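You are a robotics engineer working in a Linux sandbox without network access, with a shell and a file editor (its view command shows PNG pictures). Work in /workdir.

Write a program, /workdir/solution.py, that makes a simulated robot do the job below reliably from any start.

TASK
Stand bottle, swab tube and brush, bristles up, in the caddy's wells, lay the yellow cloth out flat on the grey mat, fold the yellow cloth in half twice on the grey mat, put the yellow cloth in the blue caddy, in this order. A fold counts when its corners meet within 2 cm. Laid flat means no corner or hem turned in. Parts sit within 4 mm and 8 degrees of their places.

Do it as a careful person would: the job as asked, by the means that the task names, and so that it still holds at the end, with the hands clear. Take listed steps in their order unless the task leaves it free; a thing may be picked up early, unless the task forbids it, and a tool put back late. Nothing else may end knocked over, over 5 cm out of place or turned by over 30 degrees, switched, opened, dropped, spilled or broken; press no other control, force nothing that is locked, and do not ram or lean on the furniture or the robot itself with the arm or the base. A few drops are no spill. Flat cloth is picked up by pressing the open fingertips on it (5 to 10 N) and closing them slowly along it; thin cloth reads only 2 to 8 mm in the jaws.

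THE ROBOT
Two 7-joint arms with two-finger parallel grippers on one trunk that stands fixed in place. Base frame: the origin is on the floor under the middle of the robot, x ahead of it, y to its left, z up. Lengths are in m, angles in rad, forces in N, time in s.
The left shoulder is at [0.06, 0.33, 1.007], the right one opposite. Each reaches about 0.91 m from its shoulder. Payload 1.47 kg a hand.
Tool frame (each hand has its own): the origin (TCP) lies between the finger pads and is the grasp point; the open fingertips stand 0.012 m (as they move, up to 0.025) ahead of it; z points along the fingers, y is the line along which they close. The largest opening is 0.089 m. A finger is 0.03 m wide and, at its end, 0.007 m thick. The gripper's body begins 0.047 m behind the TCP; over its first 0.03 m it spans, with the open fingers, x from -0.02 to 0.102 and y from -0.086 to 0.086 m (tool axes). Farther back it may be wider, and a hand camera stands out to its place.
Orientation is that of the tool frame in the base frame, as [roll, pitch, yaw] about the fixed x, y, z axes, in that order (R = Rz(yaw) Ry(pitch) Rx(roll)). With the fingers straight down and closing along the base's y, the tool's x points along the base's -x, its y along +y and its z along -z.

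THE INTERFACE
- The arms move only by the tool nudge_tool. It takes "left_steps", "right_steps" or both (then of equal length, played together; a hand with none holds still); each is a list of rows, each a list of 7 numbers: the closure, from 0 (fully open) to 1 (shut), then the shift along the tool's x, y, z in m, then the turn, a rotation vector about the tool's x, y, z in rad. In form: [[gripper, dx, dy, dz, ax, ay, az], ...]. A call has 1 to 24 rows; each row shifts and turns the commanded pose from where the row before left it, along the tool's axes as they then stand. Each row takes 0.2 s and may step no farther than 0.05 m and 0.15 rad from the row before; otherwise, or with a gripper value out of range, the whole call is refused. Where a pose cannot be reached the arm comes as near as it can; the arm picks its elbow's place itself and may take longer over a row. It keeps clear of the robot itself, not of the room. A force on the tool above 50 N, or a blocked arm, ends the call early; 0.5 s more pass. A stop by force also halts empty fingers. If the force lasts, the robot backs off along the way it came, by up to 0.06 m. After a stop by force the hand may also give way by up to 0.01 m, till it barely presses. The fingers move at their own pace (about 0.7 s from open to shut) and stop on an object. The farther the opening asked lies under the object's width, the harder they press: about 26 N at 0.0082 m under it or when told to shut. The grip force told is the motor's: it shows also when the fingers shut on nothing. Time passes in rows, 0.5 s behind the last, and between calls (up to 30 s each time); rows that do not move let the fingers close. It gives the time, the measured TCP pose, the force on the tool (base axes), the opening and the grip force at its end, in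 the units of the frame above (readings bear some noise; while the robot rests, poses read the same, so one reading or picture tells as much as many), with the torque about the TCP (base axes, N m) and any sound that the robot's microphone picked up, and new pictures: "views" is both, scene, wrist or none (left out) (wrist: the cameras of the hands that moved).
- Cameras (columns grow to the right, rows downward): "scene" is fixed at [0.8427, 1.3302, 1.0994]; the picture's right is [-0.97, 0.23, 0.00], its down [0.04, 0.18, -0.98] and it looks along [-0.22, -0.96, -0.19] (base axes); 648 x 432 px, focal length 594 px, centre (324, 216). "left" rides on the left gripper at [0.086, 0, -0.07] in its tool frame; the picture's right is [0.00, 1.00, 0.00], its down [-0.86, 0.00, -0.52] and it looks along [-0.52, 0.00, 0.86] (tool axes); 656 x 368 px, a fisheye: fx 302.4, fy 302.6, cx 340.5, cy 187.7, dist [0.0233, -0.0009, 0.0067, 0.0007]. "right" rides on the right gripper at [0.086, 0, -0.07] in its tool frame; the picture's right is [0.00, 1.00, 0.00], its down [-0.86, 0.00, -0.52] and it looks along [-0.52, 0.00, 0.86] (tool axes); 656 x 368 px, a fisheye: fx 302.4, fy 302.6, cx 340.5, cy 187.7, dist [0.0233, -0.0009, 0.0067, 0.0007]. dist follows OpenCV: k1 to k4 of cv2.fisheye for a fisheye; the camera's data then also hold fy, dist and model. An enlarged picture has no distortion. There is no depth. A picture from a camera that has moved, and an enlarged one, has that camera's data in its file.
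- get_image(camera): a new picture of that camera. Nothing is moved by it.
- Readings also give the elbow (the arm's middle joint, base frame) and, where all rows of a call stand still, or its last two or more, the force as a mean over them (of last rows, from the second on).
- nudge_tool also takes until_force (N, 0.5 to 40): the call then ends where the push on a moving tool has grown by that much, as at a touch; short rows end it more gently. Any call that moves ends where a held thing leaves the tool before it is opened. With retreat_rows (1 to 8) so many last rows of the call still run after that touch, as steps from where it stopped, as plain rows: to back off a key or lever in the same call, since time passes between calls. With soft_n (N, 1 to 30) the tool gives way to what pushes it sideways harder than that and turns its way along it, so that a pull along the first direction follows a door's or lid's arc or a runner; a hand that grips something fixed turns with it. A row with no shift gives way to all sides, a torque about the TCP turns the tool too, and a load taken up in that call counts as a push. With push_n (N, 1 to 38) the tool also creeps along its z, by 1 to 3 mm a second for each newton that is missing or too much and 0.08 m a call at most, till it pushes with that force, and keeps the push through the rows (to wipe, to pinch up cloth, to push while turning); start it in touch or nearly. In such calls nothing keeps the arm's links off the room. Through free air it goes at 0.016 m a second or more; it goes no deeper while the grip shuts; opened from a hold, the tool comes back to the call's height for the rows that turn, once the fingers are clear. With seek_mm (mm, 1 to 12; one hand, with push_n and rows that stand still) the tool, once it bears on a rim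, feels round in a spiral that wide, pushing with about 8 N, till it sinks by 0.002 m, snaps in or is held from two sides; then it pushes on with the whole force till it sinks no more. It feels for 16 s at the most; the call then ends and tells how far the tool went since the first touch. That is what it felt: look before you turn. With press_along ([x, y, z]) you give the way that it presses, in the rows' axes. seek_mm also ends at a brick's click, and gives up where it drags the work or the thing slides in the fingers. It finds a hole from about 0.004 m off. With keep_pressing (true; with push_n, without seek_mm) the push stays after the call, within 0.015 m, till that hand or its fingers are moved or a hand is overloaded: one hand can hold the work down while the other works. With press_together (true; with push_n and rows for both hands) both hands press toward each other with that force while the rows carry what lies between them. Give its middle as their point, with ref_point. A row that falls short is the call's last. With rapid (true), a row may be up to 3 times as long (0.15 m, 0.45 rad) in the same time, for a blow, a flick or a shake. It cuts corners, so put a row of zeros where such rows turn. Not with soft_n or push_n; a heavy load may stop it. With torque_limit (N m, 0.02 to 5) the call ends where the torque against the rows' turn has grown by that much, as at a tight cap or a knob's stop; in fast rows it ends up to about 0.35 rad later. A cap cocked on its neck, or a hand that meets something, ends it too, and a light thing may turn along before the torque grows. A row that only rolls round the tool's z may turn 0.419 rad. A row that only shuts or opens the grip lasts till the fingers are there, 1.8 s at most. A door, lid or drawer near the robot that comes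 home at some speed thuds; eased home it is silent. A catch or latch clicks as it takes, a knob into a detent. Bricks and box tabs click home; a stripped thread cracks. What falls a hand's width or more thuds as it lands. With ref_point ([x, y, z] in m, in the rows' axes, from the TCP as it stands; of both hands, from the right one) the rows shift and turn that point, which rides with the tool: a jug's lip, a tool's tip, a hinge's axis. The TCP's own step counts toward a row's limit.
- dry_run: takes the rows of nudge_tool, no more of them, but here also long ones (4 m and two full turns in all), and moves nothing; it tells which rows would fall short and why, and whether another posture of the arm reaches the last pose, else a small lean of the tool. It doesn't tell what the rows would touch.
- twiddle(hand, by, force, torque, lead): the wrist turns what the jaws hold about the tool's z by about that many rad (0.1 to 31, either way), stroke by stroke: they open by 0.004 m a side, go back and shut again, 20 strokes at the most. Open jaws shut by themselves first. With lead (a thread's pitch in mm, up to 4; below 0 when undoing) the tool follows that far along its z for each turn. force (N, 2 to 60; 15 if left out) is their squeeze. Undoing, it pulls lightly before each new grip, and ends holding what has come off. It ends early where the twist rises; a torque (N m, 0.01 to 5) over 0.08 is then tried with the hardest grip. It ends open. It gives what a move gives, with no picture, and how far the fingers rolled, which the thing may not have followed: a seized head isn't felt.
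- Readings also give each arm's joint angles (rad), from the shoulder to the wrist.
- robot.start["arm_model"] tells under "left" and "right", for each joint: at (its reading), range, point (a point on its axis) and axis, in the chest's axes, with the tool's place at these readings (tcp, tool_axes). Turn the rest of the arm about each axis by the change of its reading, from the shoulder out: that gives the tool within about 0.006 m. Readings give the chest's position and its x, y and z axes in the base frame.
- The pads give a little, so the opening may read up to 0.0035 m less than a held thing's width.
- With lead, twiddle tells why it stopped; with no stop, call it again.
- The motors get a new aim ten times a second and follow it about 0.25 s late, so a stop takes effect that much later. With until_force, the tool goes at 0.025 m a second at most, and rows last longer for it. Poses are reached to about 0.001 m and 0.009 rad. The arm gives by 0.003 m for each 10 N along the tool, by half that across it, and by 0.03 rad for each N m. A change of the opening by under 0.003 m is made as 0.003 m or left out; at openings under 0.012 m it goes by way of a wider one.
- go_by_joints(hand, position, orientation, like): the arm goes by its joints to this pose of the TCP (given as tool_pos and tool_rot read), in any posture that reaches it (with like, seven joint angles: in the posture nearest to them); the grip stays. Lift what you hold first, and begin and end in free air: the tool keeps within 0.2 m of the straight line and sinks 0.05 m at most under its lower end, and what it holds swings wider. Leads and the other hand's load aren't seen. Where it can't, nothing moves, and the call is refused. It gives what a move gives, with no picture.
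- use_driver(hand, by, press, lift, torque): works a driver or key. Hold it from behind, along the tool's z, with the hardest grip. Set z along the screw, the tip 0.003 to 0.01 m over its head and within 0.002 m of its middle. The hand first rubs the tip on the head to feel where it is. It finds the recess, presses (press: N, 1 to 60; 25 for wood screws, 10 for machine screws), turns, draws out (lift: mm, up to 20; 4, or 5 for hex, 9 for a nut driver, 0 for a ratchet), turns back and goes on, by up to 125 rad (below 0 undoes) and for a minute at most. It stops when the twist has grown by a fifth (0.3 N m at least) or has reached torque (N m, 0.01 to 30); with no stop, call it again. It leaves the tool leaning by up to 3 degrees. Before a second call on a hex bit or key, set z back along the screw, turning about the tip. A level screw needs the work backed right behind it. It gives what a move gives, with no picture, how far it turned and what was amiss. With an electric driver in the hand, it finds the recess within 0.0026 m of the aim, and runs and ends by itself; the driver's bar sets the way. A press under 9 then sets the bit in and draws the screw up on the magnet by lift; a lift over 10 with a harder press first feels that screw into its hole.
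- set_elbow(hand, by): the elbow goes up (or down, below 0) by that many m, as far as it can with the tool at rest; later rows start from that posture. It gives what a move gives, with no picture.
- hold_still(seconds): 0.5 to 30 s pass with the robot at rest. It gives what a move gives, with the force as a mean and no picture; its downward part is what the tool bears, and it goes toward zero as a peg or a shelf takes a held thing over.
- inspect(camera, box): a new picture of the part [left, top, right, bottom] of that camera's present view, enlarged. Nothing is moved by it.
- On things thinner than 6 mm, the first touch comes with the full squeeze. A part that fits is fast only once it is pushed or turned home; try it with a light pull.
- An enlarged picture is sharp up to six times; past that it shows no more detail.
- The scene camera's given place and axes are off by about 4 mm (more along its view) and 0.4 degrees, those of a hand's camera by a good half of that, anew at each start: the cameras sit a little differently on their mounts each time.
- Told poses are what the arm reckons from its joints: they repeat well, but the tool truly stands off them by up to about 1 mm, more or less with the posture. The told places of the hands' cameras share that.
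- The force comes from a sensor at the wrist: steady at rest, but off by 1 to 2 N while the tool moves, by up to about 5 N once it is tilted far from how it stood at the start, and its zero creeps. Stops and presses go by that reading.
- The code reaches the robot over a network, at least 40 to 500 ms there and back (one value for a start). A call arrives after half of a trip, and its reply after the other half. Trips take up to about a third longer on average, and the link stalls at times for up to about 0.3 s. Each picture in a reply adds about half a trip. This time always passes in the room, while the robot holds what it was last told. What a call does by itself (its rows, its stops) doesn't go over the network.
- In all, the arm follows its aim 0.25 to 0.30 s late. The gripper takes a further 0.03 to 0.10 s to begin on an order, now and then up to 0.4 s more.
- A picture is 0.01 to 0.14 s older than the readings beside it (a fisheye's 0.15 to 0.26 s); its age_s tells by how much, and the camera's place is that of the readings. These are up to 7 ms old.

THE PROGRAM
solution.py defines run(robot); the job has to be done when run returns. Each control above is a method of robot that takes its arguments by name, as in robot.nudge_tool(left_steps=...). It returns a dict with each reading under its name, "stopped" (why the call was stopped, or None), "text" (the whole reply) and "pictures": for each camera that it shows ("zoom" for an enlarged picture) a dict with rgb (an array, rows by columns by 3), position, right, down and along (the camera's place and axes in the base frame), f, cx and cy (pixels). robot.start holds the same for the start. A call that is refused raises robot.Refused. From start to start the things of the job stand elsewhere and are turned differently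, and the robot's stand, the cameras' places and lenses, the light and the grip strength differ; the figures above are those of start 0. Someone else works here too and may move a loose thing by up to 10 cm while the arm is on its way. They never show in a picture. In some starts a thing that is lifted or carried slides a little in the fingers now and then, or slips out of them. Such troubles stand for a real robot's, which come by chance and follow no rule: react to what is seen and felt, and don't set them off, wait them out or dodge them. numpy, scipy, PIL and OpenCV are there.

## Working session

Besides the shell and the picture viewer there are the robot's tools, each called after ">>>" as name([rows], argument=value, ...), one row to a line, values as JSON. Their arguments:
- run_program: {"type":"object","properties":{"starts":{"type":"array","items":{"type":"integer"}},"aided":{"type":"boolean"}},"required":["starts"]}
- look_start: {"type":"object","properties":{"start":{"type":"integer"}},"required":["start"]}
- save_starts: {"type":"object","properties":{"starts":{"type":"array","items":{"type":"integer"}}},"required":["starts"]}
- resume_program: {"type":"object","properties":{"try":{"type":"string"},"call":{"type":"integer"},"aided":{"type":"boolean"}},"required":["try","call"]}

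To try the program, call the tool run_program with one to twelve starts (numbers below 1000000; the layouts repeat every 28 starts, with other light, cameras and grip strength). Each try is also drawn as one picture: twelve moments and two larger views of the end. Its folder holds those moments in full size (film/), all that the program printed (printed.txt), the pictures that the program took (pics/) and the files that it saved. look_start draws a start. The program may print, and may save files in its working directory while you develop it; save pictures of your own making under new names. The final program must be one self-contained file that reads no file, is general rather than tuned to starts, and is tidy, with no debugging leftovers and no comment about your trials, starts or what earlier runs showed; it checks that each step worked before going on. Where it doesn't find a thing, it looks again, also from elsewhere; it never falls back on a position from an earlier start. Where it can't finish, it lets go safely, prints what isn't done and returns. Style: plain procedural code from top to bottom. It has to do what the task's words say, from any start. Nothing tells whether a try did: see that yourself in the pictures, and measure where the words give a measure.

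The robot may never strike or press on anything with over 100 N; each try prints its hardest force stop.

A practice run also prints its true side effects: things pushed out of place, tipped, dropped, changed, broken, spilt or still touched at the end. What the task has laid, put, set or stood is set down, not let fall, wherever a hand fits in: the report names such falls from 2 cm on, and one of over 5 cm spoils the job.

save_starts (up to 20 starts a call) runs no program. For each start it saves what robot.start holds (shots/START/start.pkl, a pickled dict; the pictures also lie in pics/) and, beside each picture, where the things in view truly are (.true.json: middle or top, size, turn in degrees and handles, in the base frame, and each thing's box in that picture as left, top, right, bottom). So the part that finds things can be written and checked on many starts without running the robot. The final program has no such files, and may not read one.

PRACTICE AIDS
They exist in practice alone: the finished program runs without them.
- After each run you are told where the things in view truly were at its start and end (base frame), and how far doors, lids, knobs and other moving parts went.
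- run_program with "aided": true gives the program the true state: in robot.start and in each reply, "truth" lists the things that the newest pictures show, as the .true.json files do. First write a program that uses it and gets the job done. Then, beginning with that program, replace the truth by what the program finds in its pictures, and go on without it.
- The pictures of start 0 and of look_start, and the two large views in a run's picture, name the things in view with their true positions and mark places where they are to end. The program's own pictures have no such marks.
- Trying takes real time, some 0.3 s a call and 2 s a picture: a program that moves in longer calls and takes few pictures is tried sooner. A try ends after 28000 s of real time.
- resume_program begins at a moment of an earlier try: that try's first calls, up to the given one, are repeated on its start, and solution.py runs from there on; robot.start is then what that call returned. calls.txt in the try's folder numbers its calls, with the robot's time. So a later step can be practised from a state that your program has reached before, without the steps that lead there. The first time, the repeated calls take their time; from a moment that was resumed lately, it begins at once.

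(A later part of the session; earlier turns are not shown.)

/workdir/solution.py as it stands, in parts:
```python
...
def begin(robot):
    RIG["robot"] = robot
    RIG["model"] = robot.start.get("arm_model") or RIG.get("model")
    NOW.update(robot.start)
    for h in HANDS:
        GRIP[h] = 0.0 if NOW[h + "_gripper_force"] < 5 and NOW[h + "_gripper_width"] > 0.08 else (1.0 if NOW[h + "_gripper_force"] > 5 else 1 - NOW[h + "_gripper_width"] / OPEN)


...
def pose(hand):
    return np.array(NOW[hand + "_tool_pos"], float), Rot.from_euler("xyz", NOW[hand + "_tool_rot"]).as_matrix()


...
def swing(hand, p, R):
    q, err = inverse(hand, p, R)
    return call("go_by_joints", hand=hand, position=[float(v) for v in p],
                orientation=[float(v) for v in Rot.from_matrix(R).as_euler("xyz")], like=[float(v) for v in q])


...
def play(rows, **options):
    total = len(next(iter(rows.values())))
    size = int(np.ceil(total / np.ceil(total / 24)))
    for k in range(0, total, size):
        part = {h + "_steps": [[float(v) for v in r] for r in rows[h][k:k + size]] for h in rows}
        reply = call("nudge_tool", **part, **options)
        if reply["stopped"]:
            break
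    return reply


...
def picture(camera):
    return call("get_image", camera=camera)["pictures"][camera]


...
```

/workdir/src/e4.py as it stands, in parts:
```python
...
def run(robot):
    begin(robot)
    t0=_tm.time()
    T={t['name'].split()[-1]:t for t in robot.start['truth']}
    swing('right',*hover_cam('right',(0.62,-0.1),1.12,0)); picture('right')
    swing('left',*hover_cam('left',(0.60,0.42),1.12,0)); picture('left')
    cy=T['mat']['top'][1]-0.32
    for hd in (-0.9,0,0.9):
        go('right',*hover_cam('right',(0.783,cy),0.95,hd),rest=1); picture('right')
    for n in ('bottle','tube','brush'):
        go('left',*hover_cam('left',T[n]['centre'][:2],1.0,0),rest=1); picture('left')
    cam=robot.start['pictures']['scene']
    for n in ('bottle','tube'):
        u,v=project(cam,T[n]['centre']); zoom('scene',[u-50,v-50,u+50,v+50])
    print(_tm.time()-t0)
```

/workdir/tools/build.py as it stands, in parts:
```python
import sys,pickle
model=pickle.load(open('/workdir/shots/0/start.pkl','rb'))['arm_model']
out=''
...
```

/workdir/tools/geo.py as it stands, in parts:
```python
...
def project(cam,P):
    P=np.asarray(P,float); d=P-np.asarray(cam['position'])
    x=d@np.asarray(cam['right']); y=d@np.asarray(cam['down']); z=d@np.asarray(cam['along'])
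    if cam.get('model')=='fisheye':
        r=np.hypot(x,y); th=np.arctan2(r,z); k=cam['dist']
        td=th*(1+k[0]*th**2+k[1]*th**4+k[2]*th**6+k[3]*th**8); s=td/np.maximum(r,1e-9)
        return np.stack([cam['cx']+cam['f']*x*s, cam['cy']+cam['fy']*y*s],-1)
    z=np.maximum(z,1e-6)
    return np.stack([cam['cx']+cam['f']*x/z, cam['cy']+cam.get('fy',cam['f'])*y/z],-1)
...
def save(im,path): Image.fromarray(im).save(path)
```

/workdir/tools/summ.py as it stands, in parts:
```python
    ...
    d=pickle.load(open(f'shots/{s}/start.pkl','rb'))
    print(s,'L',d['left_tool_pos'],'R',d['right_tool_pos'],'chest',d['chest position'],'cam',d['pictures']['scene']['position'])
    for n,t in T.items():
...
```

View /workdir/out/t.png

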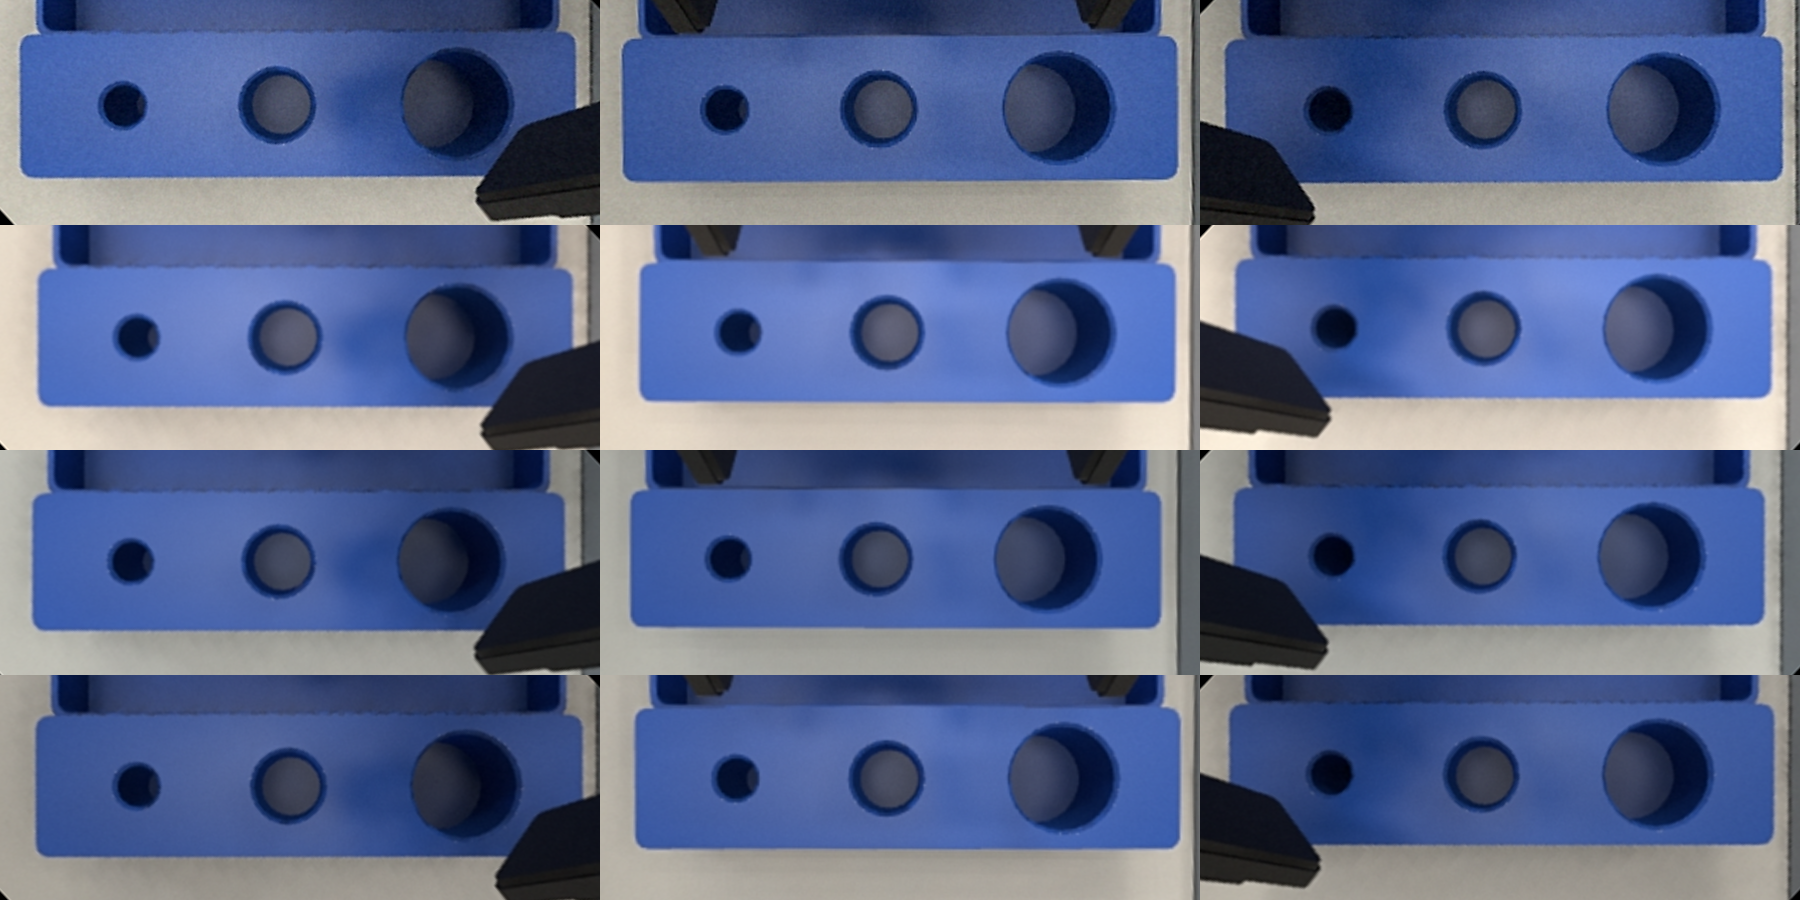

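```bash
cd /workdir; cat > src/base.py <<'E'
"""Stand bottle, swab tube and brush in the caddy, then spread, fold and put away the yellow cloth."""
import cv2
import numpy as np
from scipy import ndimage, optimize
from scipy.spatial.transform import Rotation as Rot

HANDS = ("left", "right")
SHOULDER = {"left": np.array([0.06, 0.33, 1.007]), "right": np.array([0.06, -0.33, 1.007])}
UP = np.array([0.0, 0.0, 1.0])
OPEN = 0.089
CAMERA = np.array([0.086, 0.0, -0.07])  # a hand camera's place in its tool frame
LOOK_TILT = 0.545  # the tool's lean at which its camera looks straight down

NOW = {}  # the newest readings
GRIP = {}  # the closure last asked of each hand
RIG = {}  # the robot and what has been measured of its cameras
WORLD = {}  # what has been measured of the bench


class Trouble(Exception):
    """A step cannot be finished."""


# ---------------------------------------------------------------- geometry

def vec(*parts):
    return np.hstack(parts).astype(float)


def norm(v):
    return float(np.linalg.norm(v))


def unit(v):
    return np.asarray(v, float) / max(norm(v), 1e-9)


def toward(angle):
    return np.array([np.cos(angle), np.sin(angle)])


def bearing(v):
    return float(np.arctan2(v[1], v[0]))


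def wrap(angle):
    return (angle + np.pi) % (2 * np.pi) - np.pi


def cross(a, b):
    return a[..., 0] * b[..., 1] - a[..., 1] * b[..., 0]


def rotv(v):
    return Rot.from_rotvec(v).as_matrix()


def lean(heading, tilt):
    """Tool axes with the camera toward heading, the fingers leaning that way by tilt and closing level."""
    return rotv([0, 0, heading]) @ rotv([0, -tilt, 0]) @ np.diag([1.0, -1.0, -1.0])


def outward(hand, xy):
    return bearing(np.asarray(xy)[:2] - SHOULDER[hand][:2])


def spare_reach(hand, p, R):
    """How far the arm is from being stretched out at this tool pose."""
    back = p - 0.247 * R[:, 2] - SHOULDER[hand]
    wrist = back - 0.076 * unit(np.cross(R[:, 2], np.cross(UP, vec(unit(back[:2]), 0))))
    return 0.649 - norm(wrist)


def tip_ahead(opening):
    """How far the fingertips stand ahead of the TCP."""
    return float(np.interp(opening, [0, 0.022, 0.045, 0.067, OPEN], [0.0246, 0.025, 0.0236, 0.0195, 0.0123]))


def tip_drop(R, opening):
    """How far the fingertips' lowest corner lies under the TCP."""
    return -R[2, 2] * tip_ahead(opening) + 0.015 * abs(R[2, 0])


def closure(opening):
    return 1 - opening / OPEN


def gap_to_segment(p, a, b):
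    t = np.clip((p - a) @ (b - a) / max((b - a) @ (b - a), 1e-12), 0, 1)
    return np.linalg.norm(p - a - np.multiply.outer(t, b - a), axis=-1)


# ---------------------------------------------------------------- motion

def call(name, **args):
    reply = getattr(RIG["robot"], name)(**args)
    NOW.update(reply)
    return reply


def pose(hand):
    return vec(NOW[hand + "_tool_pos"]), Rot.from_euler("xyz", NOW[hand + "_tool_rot"]).as_matrix()


def width(hand):
    return NOW[hand + "_gripper_width"]


def play(rows, **options):
    """Play rows for one or both hands; returns why they were stopped, or None."""
    total = len(next(iter(rows.values())))
    size = int(np.ceil(total / np.ceil(total / 24)))
    for k in range(0, total, size):
        part = {h + "_steps": np.array(rows[h][k:k + size], float).tolist() for h in rows}
        if call("nudge_tool", **part, **options)["stopped"]:
            break
    return NOW["stopped"]


def move(paths, step=0.045, turn=0.14, rest=0, **options):
    """Follow paths, hand -> [(position, axes), ...]; two hands pass their n-th poses together."""
    at = {h: pose(h) for h in paths}
    rows = {h: [] for h in paths}
    for k in range(max(len(path) for path in paths.values())):
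        goal = {h: path[min(k, len(path) - 1)] for h, path in paths.items()}
        spin = {h: Rot.from_matrix(at[h][1].T @ goal[h][1]).as_rotvec() for h in paths}
        n = int(max(max(norm(goal[h][0] - at[h][0]) / step, norm(spin[h]) / turn) for h in paths)) + 1
        for h in paths:
            p, R = at[h]
            for _ in range(n):
                rows[h].append([GRIP[h], *(R.T @ (goal[h][0] - p) / n), *(spin[h] / n)])
                R = R @ rotv(spin[h] / n)
            at[h] = goal[h]
    for h in paths:
        rows[h] += [[GRIP[h], 0, 0, 0, 0, 0, 0]] * rest
    return play(rows, **options)


def go(hand, p, R=None, **options):
    return move({hand: [(p, pose(hand)[1] if R is None else R)]}, **options)


def shift(hand, by, **options):
    return go(hand, pose(hand)[0] + by, **options)


def jaws(hands, to, rows=1, **options):
    """Bring the closure of one hand, or of several, to a value in so many rows."""
    steps = {}
    for h in [hands] if isinstance(hands, str) else hands:
        steps[h] = [[g, 0, 0, 0, 0, 0, 0] for g in np.linspace(GRIP[h], to, rows + 1)[1:]]
        GRIP[h] = to
    return play(steps, **options)


def travel(hand, p, R, over=0.17, **options):
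    """Go to a pose by a way that keeps the TCP so far over the bench between its ends."""
    p0, R0 = pose(hand)
    z = WORLD["table"] + over
    way = [(vec(p0[:2], z), R0)] if p0[2] < z - 0.005 else []
    a0, a1 = (wrap(bearing(-np.cross(UP, -T[:, 1])) - outward(hand, q)) for q, T in ((p0, R0), (p, R)))
    high = vec(p[:2], max(p[2], z))
    if abs(a1 - a0) > 2.6:
        mid = (high + vec(p0[:2], max(p0[2], z))) / 2
        way.append((mid, lean(outward(hand, mid) + (a0 + a1) / 2, 0.2)))
    way.append((high, R))
    if p[2] < z:
        way.append((p, R))
    return move({hand: way}, **options)


def unwind(hand, p, R):
    """Go to a pose by the joints, into the plain posture: elbow up, wrist untwisted."""
    sign = RIG["robot"].start["arm_model"][hand]["axis"][0][2]
    like = [sign * outward(hand, p), 0.1, 0.0, 2.0, 0.0, 0.5, 0.0]
    call("go_by_joints", hand=hand, position=p.tolist(), orientation=Rot.from_matrix(R).as_euler("xyz").tolist(), like=like)


def view_pose(hand, xy, height, heading=None):
    """The tool pose that puts the hand's camera so high over xy, or as near as the arm reaches."""
    R = lean(outward(hand, xy) if heading is None else heading, LOOK_TILT)
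    p = vec(xy[:2], WORLD["table"] + height) - R @ CAMERA
    while spare_reach(hand, p, R) < 0.015:
        p[:2] -= 0.005 * toward(outward(hand, p))
    return p, R


def park_pose(hand):
    xy = vec(0.50, 0.50 if hand == "left" else -0.36)
    return vec(xy, WORLD["table"] + 0.26), lean(0, LOOK_TILT)


def park(hand):
    if norm(pose(hand)[0] - park_pose(hand)[0]) > 0.02:
        travel(hand, *park_pose(hand))


def other(hand):
    return "right" if hand == "left" else "left"


def make_room(hand, xy):
    """Send the other hand away if it is near where this one is going."""
    if gap_to_segment(pose(other(hand))[0][:2], pose(hand)[0][:2], xy[:2]) < 0.36:
        park(other(hand))


# ---------------------------------------------------------------- pictures

def picture(hand):
    """A picture from a hand at rest, with the measured error of its mount taken out."""
    cam = dict(call("get_image", camera=hand)["pictures"][hand], tool=pose(hand), opening=width(hand))
    return corrected(cam, RIG[hand])


def corrected(cam, error):
    """error: the camera's shift and turn in the tool frame and the share by which its focal length is off."""
    R = cam["tool"][1]
    turn = rotv(R @ error[3:6])
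    out = dict(cam, position=cam["position"] + R @ error[:3], f=cam["f"] * (1 + error[6]), fy=cam["fy"] * (1 + error[6]))
    out.update({k: turn @ cam[k] for k in ("right", "down", "along")})
    return out


def look(hand, xy, height, heading=None):
    make_room(hand, xy)
    travel(hand, *view_pose(hand, xy, height, heading), over=min(0.17, height - 0.104), rest=2)
    return picture(hand)


def project(cam, points):
    d = np.asarray(points, float) - cam["position"]
    x, y, z = d @ cam["right"], d @ cam["down"], d @ cam["along"]
    r = np.hypot(x, y)
    a = np.arctan2(r, z)
    s = a * np.polyval([*cam["dist"][::-1], 1], a * a) / np.maximum(r, 1e-9)
    return np.stack([cam["cx"] + cam["f"] * x * s, cam["cy"] + cam["fy"] * y * s], -1)


def clear_view(cam):
    """The pixels that the hand's own fingers do not hide."""
    mask = np.ones(cam["rgb"].shape[:2], np.uint8)
    p, R = cam["tool"]
    half, tip = cam["opening"] / 2, tip_ahead(cam["opening"])
    for side in (-1, 1):
        for x, y0, y1, z0, z1 in ((0.018, -0.002, 0.012, tip - 0.03, tip + 0.003), (0.019, -0.002, 0.016, tip - 0.06, tip - 0.02),
                                  (0.022, -0.002, 0.04, tip - 0.09, tip - 0.045)):
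            box = np.array([[a, side * (half + b), c] for a in (-x, x) for b in (y0, y1) for c in (z0, z1)])
            cv2.fillConvexPoly(mask, cv2.convexHull(project(cam, p + box @ R.T).astype(np.int32)), 0)
    v, u = np.indices(mask.shape)
    mask[np.hypot(u - cam["cx"], v - cam["cy"]) > 1.08 * cam["f"]] = 0
    return mask


def balanced(cam):
    """The picture scaled so that the white bench reads about 1 in each colour."""
    rgb = cv2.GaussianBlur(cam["rgb"], (0, 0), 0.6).astype(np.float32)
    flat = rgb[::3, ::3].reshape(-1, 3)
    pale = flat[flat.min(1) > 0.68 * flat.max(1)]
    return rgb / pale[pale.sum(1) >= np.percentile(pale.sum(1), 85)].mean(0)


def top_view(cam, z, centre, half, res):
    """The picture as a map of the level plane at z: rows go along x, columns along y."""
    half = np.broadcast_to(half, 2)
    origin = np.asarray(centre)[:2] - half
    X, Y = np.meshgrid(*(origin[i] + res * np.arange(int(2 * half[i] / res) + 1) for i in range(2)), indexing="ij")
    uv = project(cam, np.dstack([X, Y, np.full_like(X, z)])).astype(np.float32)
    rgb = cv2.remap(balanced(cam), uv, None, cv2.INTER_LINEAR)
    seen = cv2.remap(clear_view(cam), uv, None, cv2.INTER_NEAREST) > 0
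    return {"rgb": rgb, "seen": seen, "origin": origin, "res": res, "z": z, "eye": cam["position"]}


def places(view, mask):
    return view["origin"] + view["res"] * np.argwhere(mask)


def sample(view, layer, xy):
    index = np.moveaxis((np.asarray(xy) - view["origin"]) / view["res"], -1, 0)
    return ndimage.map_coordinates(np.asarray(layer, np.float32), index, order=1)


def coloured(view, colour):
    hue, sat, val = cv2.split(cv2.cvtColor(view["rgb"], cv2.COLOR_RGB2HSV))
    if colour == "black":
        return view["seen"] & (val < 0.36) & (sat < 0.45)
    mid, span, least = {"red": (0, 16, 0.4), "brown": (32, 16, 0.3), "yellow": (45, 17, 0.3),
                        "green": (135, 35, 0.25), "blue": (220, 22, 0.35)}[colour]
    return view["seen"] & (np.abs((hue - mid + 180) % 360 - 180) < span) & (sat > least) & (val > 0.1)


def patches(view, mask, least):
    """The connected parts of a mask that cover at least so many square metres, largest first."""
    labels, count = ndimage.label(mask)
    areas = np.bincount(labels.ravel(), minlength=count + 1)[1:] * view["res"] ** 2
    return [labels == k + 1 for k in np.argsort(-areas) if areas[k] >= least]


def opened(view, mask, size):
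    n = 2 * int(size / view["res"] / 2) + 1
    return cv2.morphologyEx(mask.astype(np.uint8), cv2.MORPH_OPEN, cv2.getStructuringElement(cv2.MORPH_ELLIPSE, (n, n))) > 0


def box_of(points):
    """Middle, direction of the long side, length and breadth of the least rectangle round points."""
    c = cv2.boxPoints(cv2.minAreaRect((points * 1000).astype(np.float32))).astype(float) / 1000
    a, b = sorted((c[1] - c[0], c[2] - c[1]), key=norm, reverse=True)
    return c.mean(0), unit(a), norm(a), norm(b)
E
cat > src/bench.py <<'E'
# ---------------------------------------------------------------- the caddy and the mat

BLOCK = 0.04  # height of the caddy's block of wells
WELL_AT = np.array([0.0695, 0.0, -0.06])  # bottle, tube and brush well along that block
WELL_RADIUS = np.array([0.021, 0.0142, 0.008])
TRAY_BACK = 0.136  # from the row of wells to the middle of the tray
MAT = 0.356
BENCH = (np.array([0.74, 0.1]), np.array([0.3, 0.66]))  # middle and half size of the region searched


def rim_contrast(view, shade, middles, radius):
    """How much darker the picture gets across circles about middles; poor if any side lacks the step."""
    ring = toward(np.linspace(0, 2 * np.pi, 48, endpoint=False)).T
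    gap = max(0.0008, 1.2 * view["res"])
    outer, inner = (middles[..., None, :] + (radius + d) * ring for d in (gap, -gap))
    step = np.clip(sample(view, shade, outer) - sample(view, shade, inner), -0.3, 0.45)
    return (step * (sample(view, view["seen"], outer) > 0.5)).mean(-1)


def blue_shade(view):
    return cv2.GaussianBlur(np.log(view["rgb"][..., 2] + 0.03), (0, 0), 0.0003 / view["res"])


def spot_wells(cam):
    """Search a wide view for the row of wells; returns their rough places with the rim's height, or None."""
    best = (0.1, None)
    for z in WORLD["table"] + BLOCK + np.array([0, -0.02, 0.02]):
        wide = top_view(cam, z, *BENCH, 0.003)
        for patch in patches(wide, coloured(wide, "blue"), 0.015)[:2]:
            middle = places(wide, patch).mean(0)
            view = top_view(cam, z, middle, 0.2, 0.001)
            shade = blue_shade(view)
            inside = ndimage.binary_erosion(ndimage.binary_fill_holes(coloured(view, "blue")), iterations=8)
            fit = np.full((3, *inside.shape), -0.3, np.float32)
            for k in range(3):
                fit[k][inside] = rim_contrast(view, shade, places(view, inside), WELL_RADIUS[k])
            near = ndimage.maximum_filter(fit, (1, 5, 5))
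            peaks = (fit[1] == near[1]) & (fit[1] > 0.06)
            ways = toward(np.linspace(0, 2 * np.pi, 240, endpoint=False)).T
            for xy in places(view, peaks):
                score = np.min([sample(view, near[k], xy + WELL_AT[k] * ways) for k in range(3)], 0)
                if score.max() > best[0]:
                    way = unit(ways[score > 0.98 * score.max()].mean(0))
                    best = (score.max(), np.array([vec(xy + at * way, z) for at in WELL_AT]))
    return best[1]


def fit_well(cam, guess, radius, within=0.008):
    """The middle of the well's rim near guess, or None."""
    view = top_view(cam, guess[2], guess, radius + within + 0.006, 0.00025)
    shade = blue_shade(view)
    offsets = np.arange(-within, within, 0.0006)
    grid = guess[:2] + np.dstack(np.meshgrid(offsets, offsets)).reshape(-1, 2)
    start = vec(grid[np.argmax(rim_contrast(view, shade, grid, radius))], radius) * 1000
    found = optimize.minimize(lambda v: -rim_contrast(view, shade, v[:2] / 1000, v[2] / 1000), start, method="Nelder-Mead",
                              options={"initial_simplex": start + np.vstack([np.zeros(3), 0.5 * np.eye(3)]), "xatol": 0.02})
    ring = found.x[:2] / 1000 + (radius + 0.002) * toward(np.linspace(0, 6.2, 32)).T
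    if -found.fun < 0.15 or abs(found.x[2] / 1000 - radius) > 0.0025 or sample(view, coloured(view, "blue"), ring).mean() < 0.8:
        return None
    return vec(found.x[:2] / 1000, guess[2])


def survey_poses(hand):
    """Wide views of the bench, the hand's own half first."""
    side = 1 if hand == "left" else -1
    for x, y, turn in ((0.61, 0.3, 0), (0.54, 0.16, 0), (0.70, 0.42, 0), (0.62, 0.05, -0.5), (0.56, 0.48, 0.3)):
        yield vec(x, 0.12 + side * y), 0.37, side * turn


def find_caddy(hand="right"):
    for xy, height, heading in survey_poses(hand):
        wells = spot_wells(look(hand, xy, height, heading))
        if wells is not None:
            return wells
    raise Trouble("the caddy was not found")


def calibrate_on_wells(hand="right"):
    """Look at the wells from several sides; solve for their places and for the error of the camera's mount."""
    for _ in range(3):
        wells = find_caddy(hand)
        sights = []
        for k, height, turn in ((1, 0.27, 0.0), (0, 0.2, -0.95), (1, 0.19, 0.0), (2, 0.2, 0.95)):
            cam = look(hand, wells[k], height, outward(hand, wells[k]) + turn)
            found = [fit_well(cam, wells[j], WELL_RADIUS[j], 0.012) for j in range(3)]
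            sights += [(cam, j, project(cam, found[j])) for j in range(3) if found[j] is not None]
        if len(sights) < 9:
            continue
        spread = vec([0.003] * 3, [0.005] * 3, 0.01)

        def misfit(v):
            points = np.column_stack([v[7:13].reshape(3, 2), np.full(3, v[13])])
            pixels = [project(corrected(cam, v[:7] * spread), points[j]) - uv for cam, j, uv in sights]
            return vec(*pixels, 0.5 * v[:7], (v[13] - WORLD["table"] - BLOCK) / WORLD["table_doubt"])

        found = optimize.least_squares(misfit, vec(np.zeros(7), wells[:, :2].ravel(), wells[0, 2]), loss="soft_l1", x_scale="jac")
        if np.percentile(np.abs(found.fun), 85) < 2:
            RIG[hand] = found.x[:7] * spread
            WORLD["wells"] = np.column_stack([found.x[7:13].reshape(3, 2), np.full(3, found.x[13])])
            print("calib", RIG[hand], WORLD["wells"], np.abs(found.fun).max(), len(sights))  # DEV
            return
    raise Trouble("the caddy's wells could not be measured")


def fit_mat(cam):
    """Middle and turn of the grey mat, from the darker square on the white bench; None if it is not in view."""
    view = top_view(cam, WORLD["table"] + 0.002, *BENCH, 0.002)
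    _, sat, val = cv2.split(cv2.cvtColor(view["rgb"], cv2.COLOR_RGB2HSV))
    shade = cv2.GaussianBlur(np.log(val + 0.03), (0, 0), 0.7)
    plain = view["seen"] & (sat < 0.25)
    along = np.linspace(-0.46, 0.46, 24) * MAT

    def edges(v, gap):
        middle, turn = v[..., None, :2], v[..., None, 2]
        steps = []
        for k in range(4):
            n = np.stack([np.cos(turn + k * np.pi / 2), np.sin(turn + k * np.pi / 2)], -1)
            line = middle + along[:, None] * (n[..., ::-1] * [-1, 1])
            outer, inner = line + (MAT / 2 + gap) * n, line + (MAT / 2 - gap) * n
            usable = (sample(view, plain, outer) > 0.9) & (sample(view, plain, inner) > 0.9)
            steps.append((np.clip(sample(view, shade, outer) - sample(view, shade, inner), -0.2, 0.35) * usable).mean(-1))
        return np.array(steps)

    axes = [np.arange(m - h + 0.15, m + h - 0.15, 0.012) for m, h in zip(*BENCH)] + [np.arange(-0.75, 0.8, 0.075)]
    grid = np.stack(np.meshgrid(*axes), -1).reshape(-1, 3)
    v = grid[np.argmax(edges(grid, 0.012).sum(0))]
    for gap, size in ((0.008, 0.003), (0.004, 0.001)):
        grid = v + size * np.stack(np.meshgrid(*[np.arange(-4, 5)] * 3), -1).reshape(-1, 3) * [1, 1, 4]
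        score = edges(grid, gap).sum(0)
        v = grid[score > 0.99 * score.max()].mean(0)
    return v if np.sort(edges(v, 0.005))[1] > 0.1 else None


def find_mat(hand="right"):
    for xy, height, heading in [(vec(0.68, 0.04), 0.38, 0.0), *survey_poses(hand)]:
        mat = fit_mat(look(hand, xy, height, heading))
        if mat is not None:
            WORLD["mat"] = mat
            return
    raise Trouble("the grey mat was not found")


def on_mat(x, y):
    """The base-frame place of a point given from the mat's middle, along the mat's sides."""
    mat = WORLD["mat"]
    return mat[:2] + x * toward(mat[2]) + y * toward(mat[2] + np.pi / 2)


def feel_height(hand, xy):
    """Touch the bare mat at xy with a fingertip; returns the height of its top."""
    GRIP[hand] = closure(0.022)
    R = lean(outward(hand, xy), 0)
    travel(hand, vec(xy, WORLD["table"] + 0.06), R)
    if not shift(hand, -0.07 * UP, step=0.005, until_force=4):
        raise Trouble("the mat was not felt where it was seen")
    z = pose(hand)[0][2] - tip_ahead(width(hand))
    shift(hand, 0.05 * UP)
    return z
E
cat > src/dev.py <<'E'
import pickle as _pk, time as _tm, os as _os
np.set_printoptions(precision=4, suppress=True, linewidth=200)


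def show(tag, hand=None):
    s = f"[{NOW['time']:.1f}] {tag} stop={(NOW.get('stopped') or '')[:70]}"
    for h in ([hand] if hand else HANDS):
        s += f" | {h[0]} p={pose(h)[0]} w={width(h):.4f} gf={NOW[h+'_gripper_force']} F={NOW[h+'_ft_force']}"
    print(s)


def truth(name):
    for t in NOW.get("truth", []) or []:
        if name in t["name"]:
            return t


def cl(tag):
    t=truth('cloth')
    if t: print('   ',tag,'own',str(t.get('own_corners')).replace(' ',''),'open',t.get('lies_open'),'top',t.get('top_z'), {k:v for k,v in t.items() if k not in ('name','centre','corners','own_corners','lies_open','top_z','box')} or '')
    return t


def dev_begin(robot, **world):
    RIG.update(robot=robot, left=np.zeros(7), right=np.zeros(7))
    NOW.update(robot.start)
    WORLD.update(table=0.74, table_doubt=0.001)
    WORLD.update(world)
    for h in HANDS:
        GRIP[h] = 1.0 if NOW[h + "_gripper_force"] > 4 else float(np.clip(1 - NOW[h + "_gripper_width"] / OPEN, 0, 1))
E
cat > tools/off.py <<'E'
# offline access to the program's functions and to saved pictures
import json,glob,numpy as np,cv2,os
from PIL import Image
from scipy.spatial.transform import Rotation as Rot
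def use(g,*names):
    for n in names: exec(compile(open(f'/workdir/src/{n}.py').read(),n,'exec'),g)
    g['WORLD'].update(table=0.74,table_doubt=0.001); np.set_printoptions(precision=4,suppress=True,linewidth=200)
C=np.array([[0,1,0],[-0.8567,0,-0.5158],[-0.5158,0,0.8567]])
def load(path,opening=0.089):
    cam=json.load(open(path.replace('.png','.json')))
    cam={k:(np.array(v) if isinstance(v,list) else v) for k,v in cam.items()}
    cam['rgb']=np.array(Image.open(path).convert('RGB'))
    R=np.array([cam['right'],cam['down'],cam['along']]).T@C
    cam['tool']=(cam['position']-R@np.array([0.086,0,-0.07]),R); cam['opening']=opening
    return cam
def u8(view):
    im=np.clip(view['rgb']*215,0,255).astype(np.uint8); im[~view['seen']]//=2; im[~view['seen'],0]+=90; return np.ascontiguousarray(im)
def px(view,xy):
    r,c=(np.asarray(xy)[:2]-view['origin'])/view['res']; return int(round(c)),int(round(r))
def sheet(ims,cols,path='/workdir/out/t.jpg'):
    h=max(i.shape[0] for i in ims); w=max(i.shape[1] for i in ims)
    m=np.zeros((h*((len(ims)+cols-1)//cols),w*cols,3),np.uint8)
    for k,i in enumerate(ims): m[k//cols*h:k//cols*h+i.shape[0],k%cols*w:k%cols*w+i.shape[1]]=i
    Image.fromarray(m).save(path,quality=90)
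E
python3 - <<'E'
import sys,time; sys.path.insert(0,'/workdir/tools')
from off import *
use(globals(),'base','bench')
ims=[]
for s in (10,25,4,2):
    fs=sorted(glob.glob(f'/workdir/runs/007_start{s}/pics/*_right.png'))[1:]
    cam=load(fs[0]); t=time.time()
    w=spot_wells(cam); t1=time.time()-t; m=fit_mat(cam); print(s,w.ravel(),t1,m,time.time()-t)
    for f in fs[1:]:
        c=load(f); print([fit_well(c,w[j],WELL_RADIUS[j],0.012) for j in range(3)])
    ims.append(u8(top_view(cam,0.74,*BENCH,0.002)))
for s in range(0,32,2):
    cam=load(f'/workdir/shots/{s}/pics/000_right.png'); w=spot_wells(cam); print(s,None if w is None else w[1],fit_mat(cam))
sheet(ims,2)
E
```

```text
10 [ 0.7853 -0.1786  0.78    0.7853 -0.2481  0.78    0.7853 -0.3081  0.78  ] 2.152698516845703 [ 0.7103  0.0846 -0.0077] 2.9174282550811768
[array([ 0.7812, -0.1785,  0.78  ]), array([ 0.7819, -0.2488,  0.78  ]), array([ 0.7817, -0.3105,  0.78  ])]
[array([ 0.7829, -0.1779,  0.78  ]), array([ 0.783 , -0.2481,  0.78  ]), array([ 0.7835, -0.3093,  0.78  ])]
[array([ 0.7835, -0.1761,  0.78  ]), array([ 0.7836, -0.2474,  0.78  ]), array([ 0.7841, -0.3087,  0.78  ])]
25 [ 0.7812 -0.1739  0.78    0.7812 -0.2434  0.78    0.7812 -0.3034  0.78  ] 1.8475322723388672 [ 0.708  0.082 -0.004] 2.5428669452667236
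[array([ 0.7846, -0.1777,  0.78  ]), array([ 0.7847, -0.246 ,  0.78  ]), array([ 0.7842, -0.3046,  0.78  ])]
[array([ 0.7828, -0.1769,  0.78  ]), array([ 0.783 , -0.2453,  0.78  ]), array([ 0.7824, -0.304 ,  0.78  ])]
[array([ 0.7812, -0.1783,  0.78  ]), array([ 0.7809, -0.2465,  0.78  ]), array([ 0.7806, -0.3058,  0.78  ])]
4 [ 0.7811 -0.1755  0.78    0.7811 -0.245   0.78    0.7811 -0.305   0.78  ] 1.7750163078308105 [ 0.7083  0.0791 -0.0024] 2.457529306411743
[array([ 0.7842, -0.1806,  0.78  ]), array([ 0.7845, -0.2482,  0.78  ]), array([ 0.7841, -0.3074,  0.78  ])]
[array([ 0.7835, -0.1821,  0.78  ]), array([ 0.7835, -0.2493,  0.78  ]), array([ 0.7835, -0.3086,  0.78  ])]
[array([ 0.7822, -0.1806,  0.78  ]), array([ 0.7822, -0.248 ,  0.78  ]), array([ 0.7817, -0.3068,  0.78  ])]
2 [ 0.7818 -0.1749  0.78    0.7818 -0.2444  0.78    0.7818 -0.3044  0.78  ] 1.8420722484588623 [ 0.708   0.0854 -0.    ] 2.5376012325286865
[array([ 0.7837, -0.1748,  0.78  ]), array([ 0.7839, -0.2447,  0.78  ]), array([ 0.7842, -0.3044,  0.78  ])]
[array([ 0.781 , -0.1758,  0.78  ]), array([ 0.7809, -0.2454,  0.78  ]), array([ 0.7806, -0.305 ,  0.78  ])]
[array([ 0.7794, -0.1782,  0.78  ]), array([ 0.7795, -0.2471,  0.78  ]), array([ 0.7788, -0.308 ,  0.78  ])]
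0 None [0.7094 0.0768 0.0011]
2 None [0.7112 0.0755 0.0004]
4 None [0.7088 0.0728 0.0072]
6 None [ 0.7066  0.0788 -0.0022]
8 None [0.7091 0.1291 0.0015]
10 None [0.7057 0.0815 0.0047]
12 None [ 0.7092  0.0752 -0.0026]
14 None [0.7044 0.0798 0.0016]
16 None [0.7044 0.1261 0.0076]
18 None [ 0.7059  0.0775 -0.0045]
20 None [0.7061 0.0813 0.0063]
22 None [0.7067 0.0727 0.0013]
24 None [ 0.7085  0.078  -0.0011]
26 None [0.7024 0.0771 0.002 ]
28 None [0.7044 0.0783 0.0037]
30 None [ 0.7097  0.0755 -0.0036]
```

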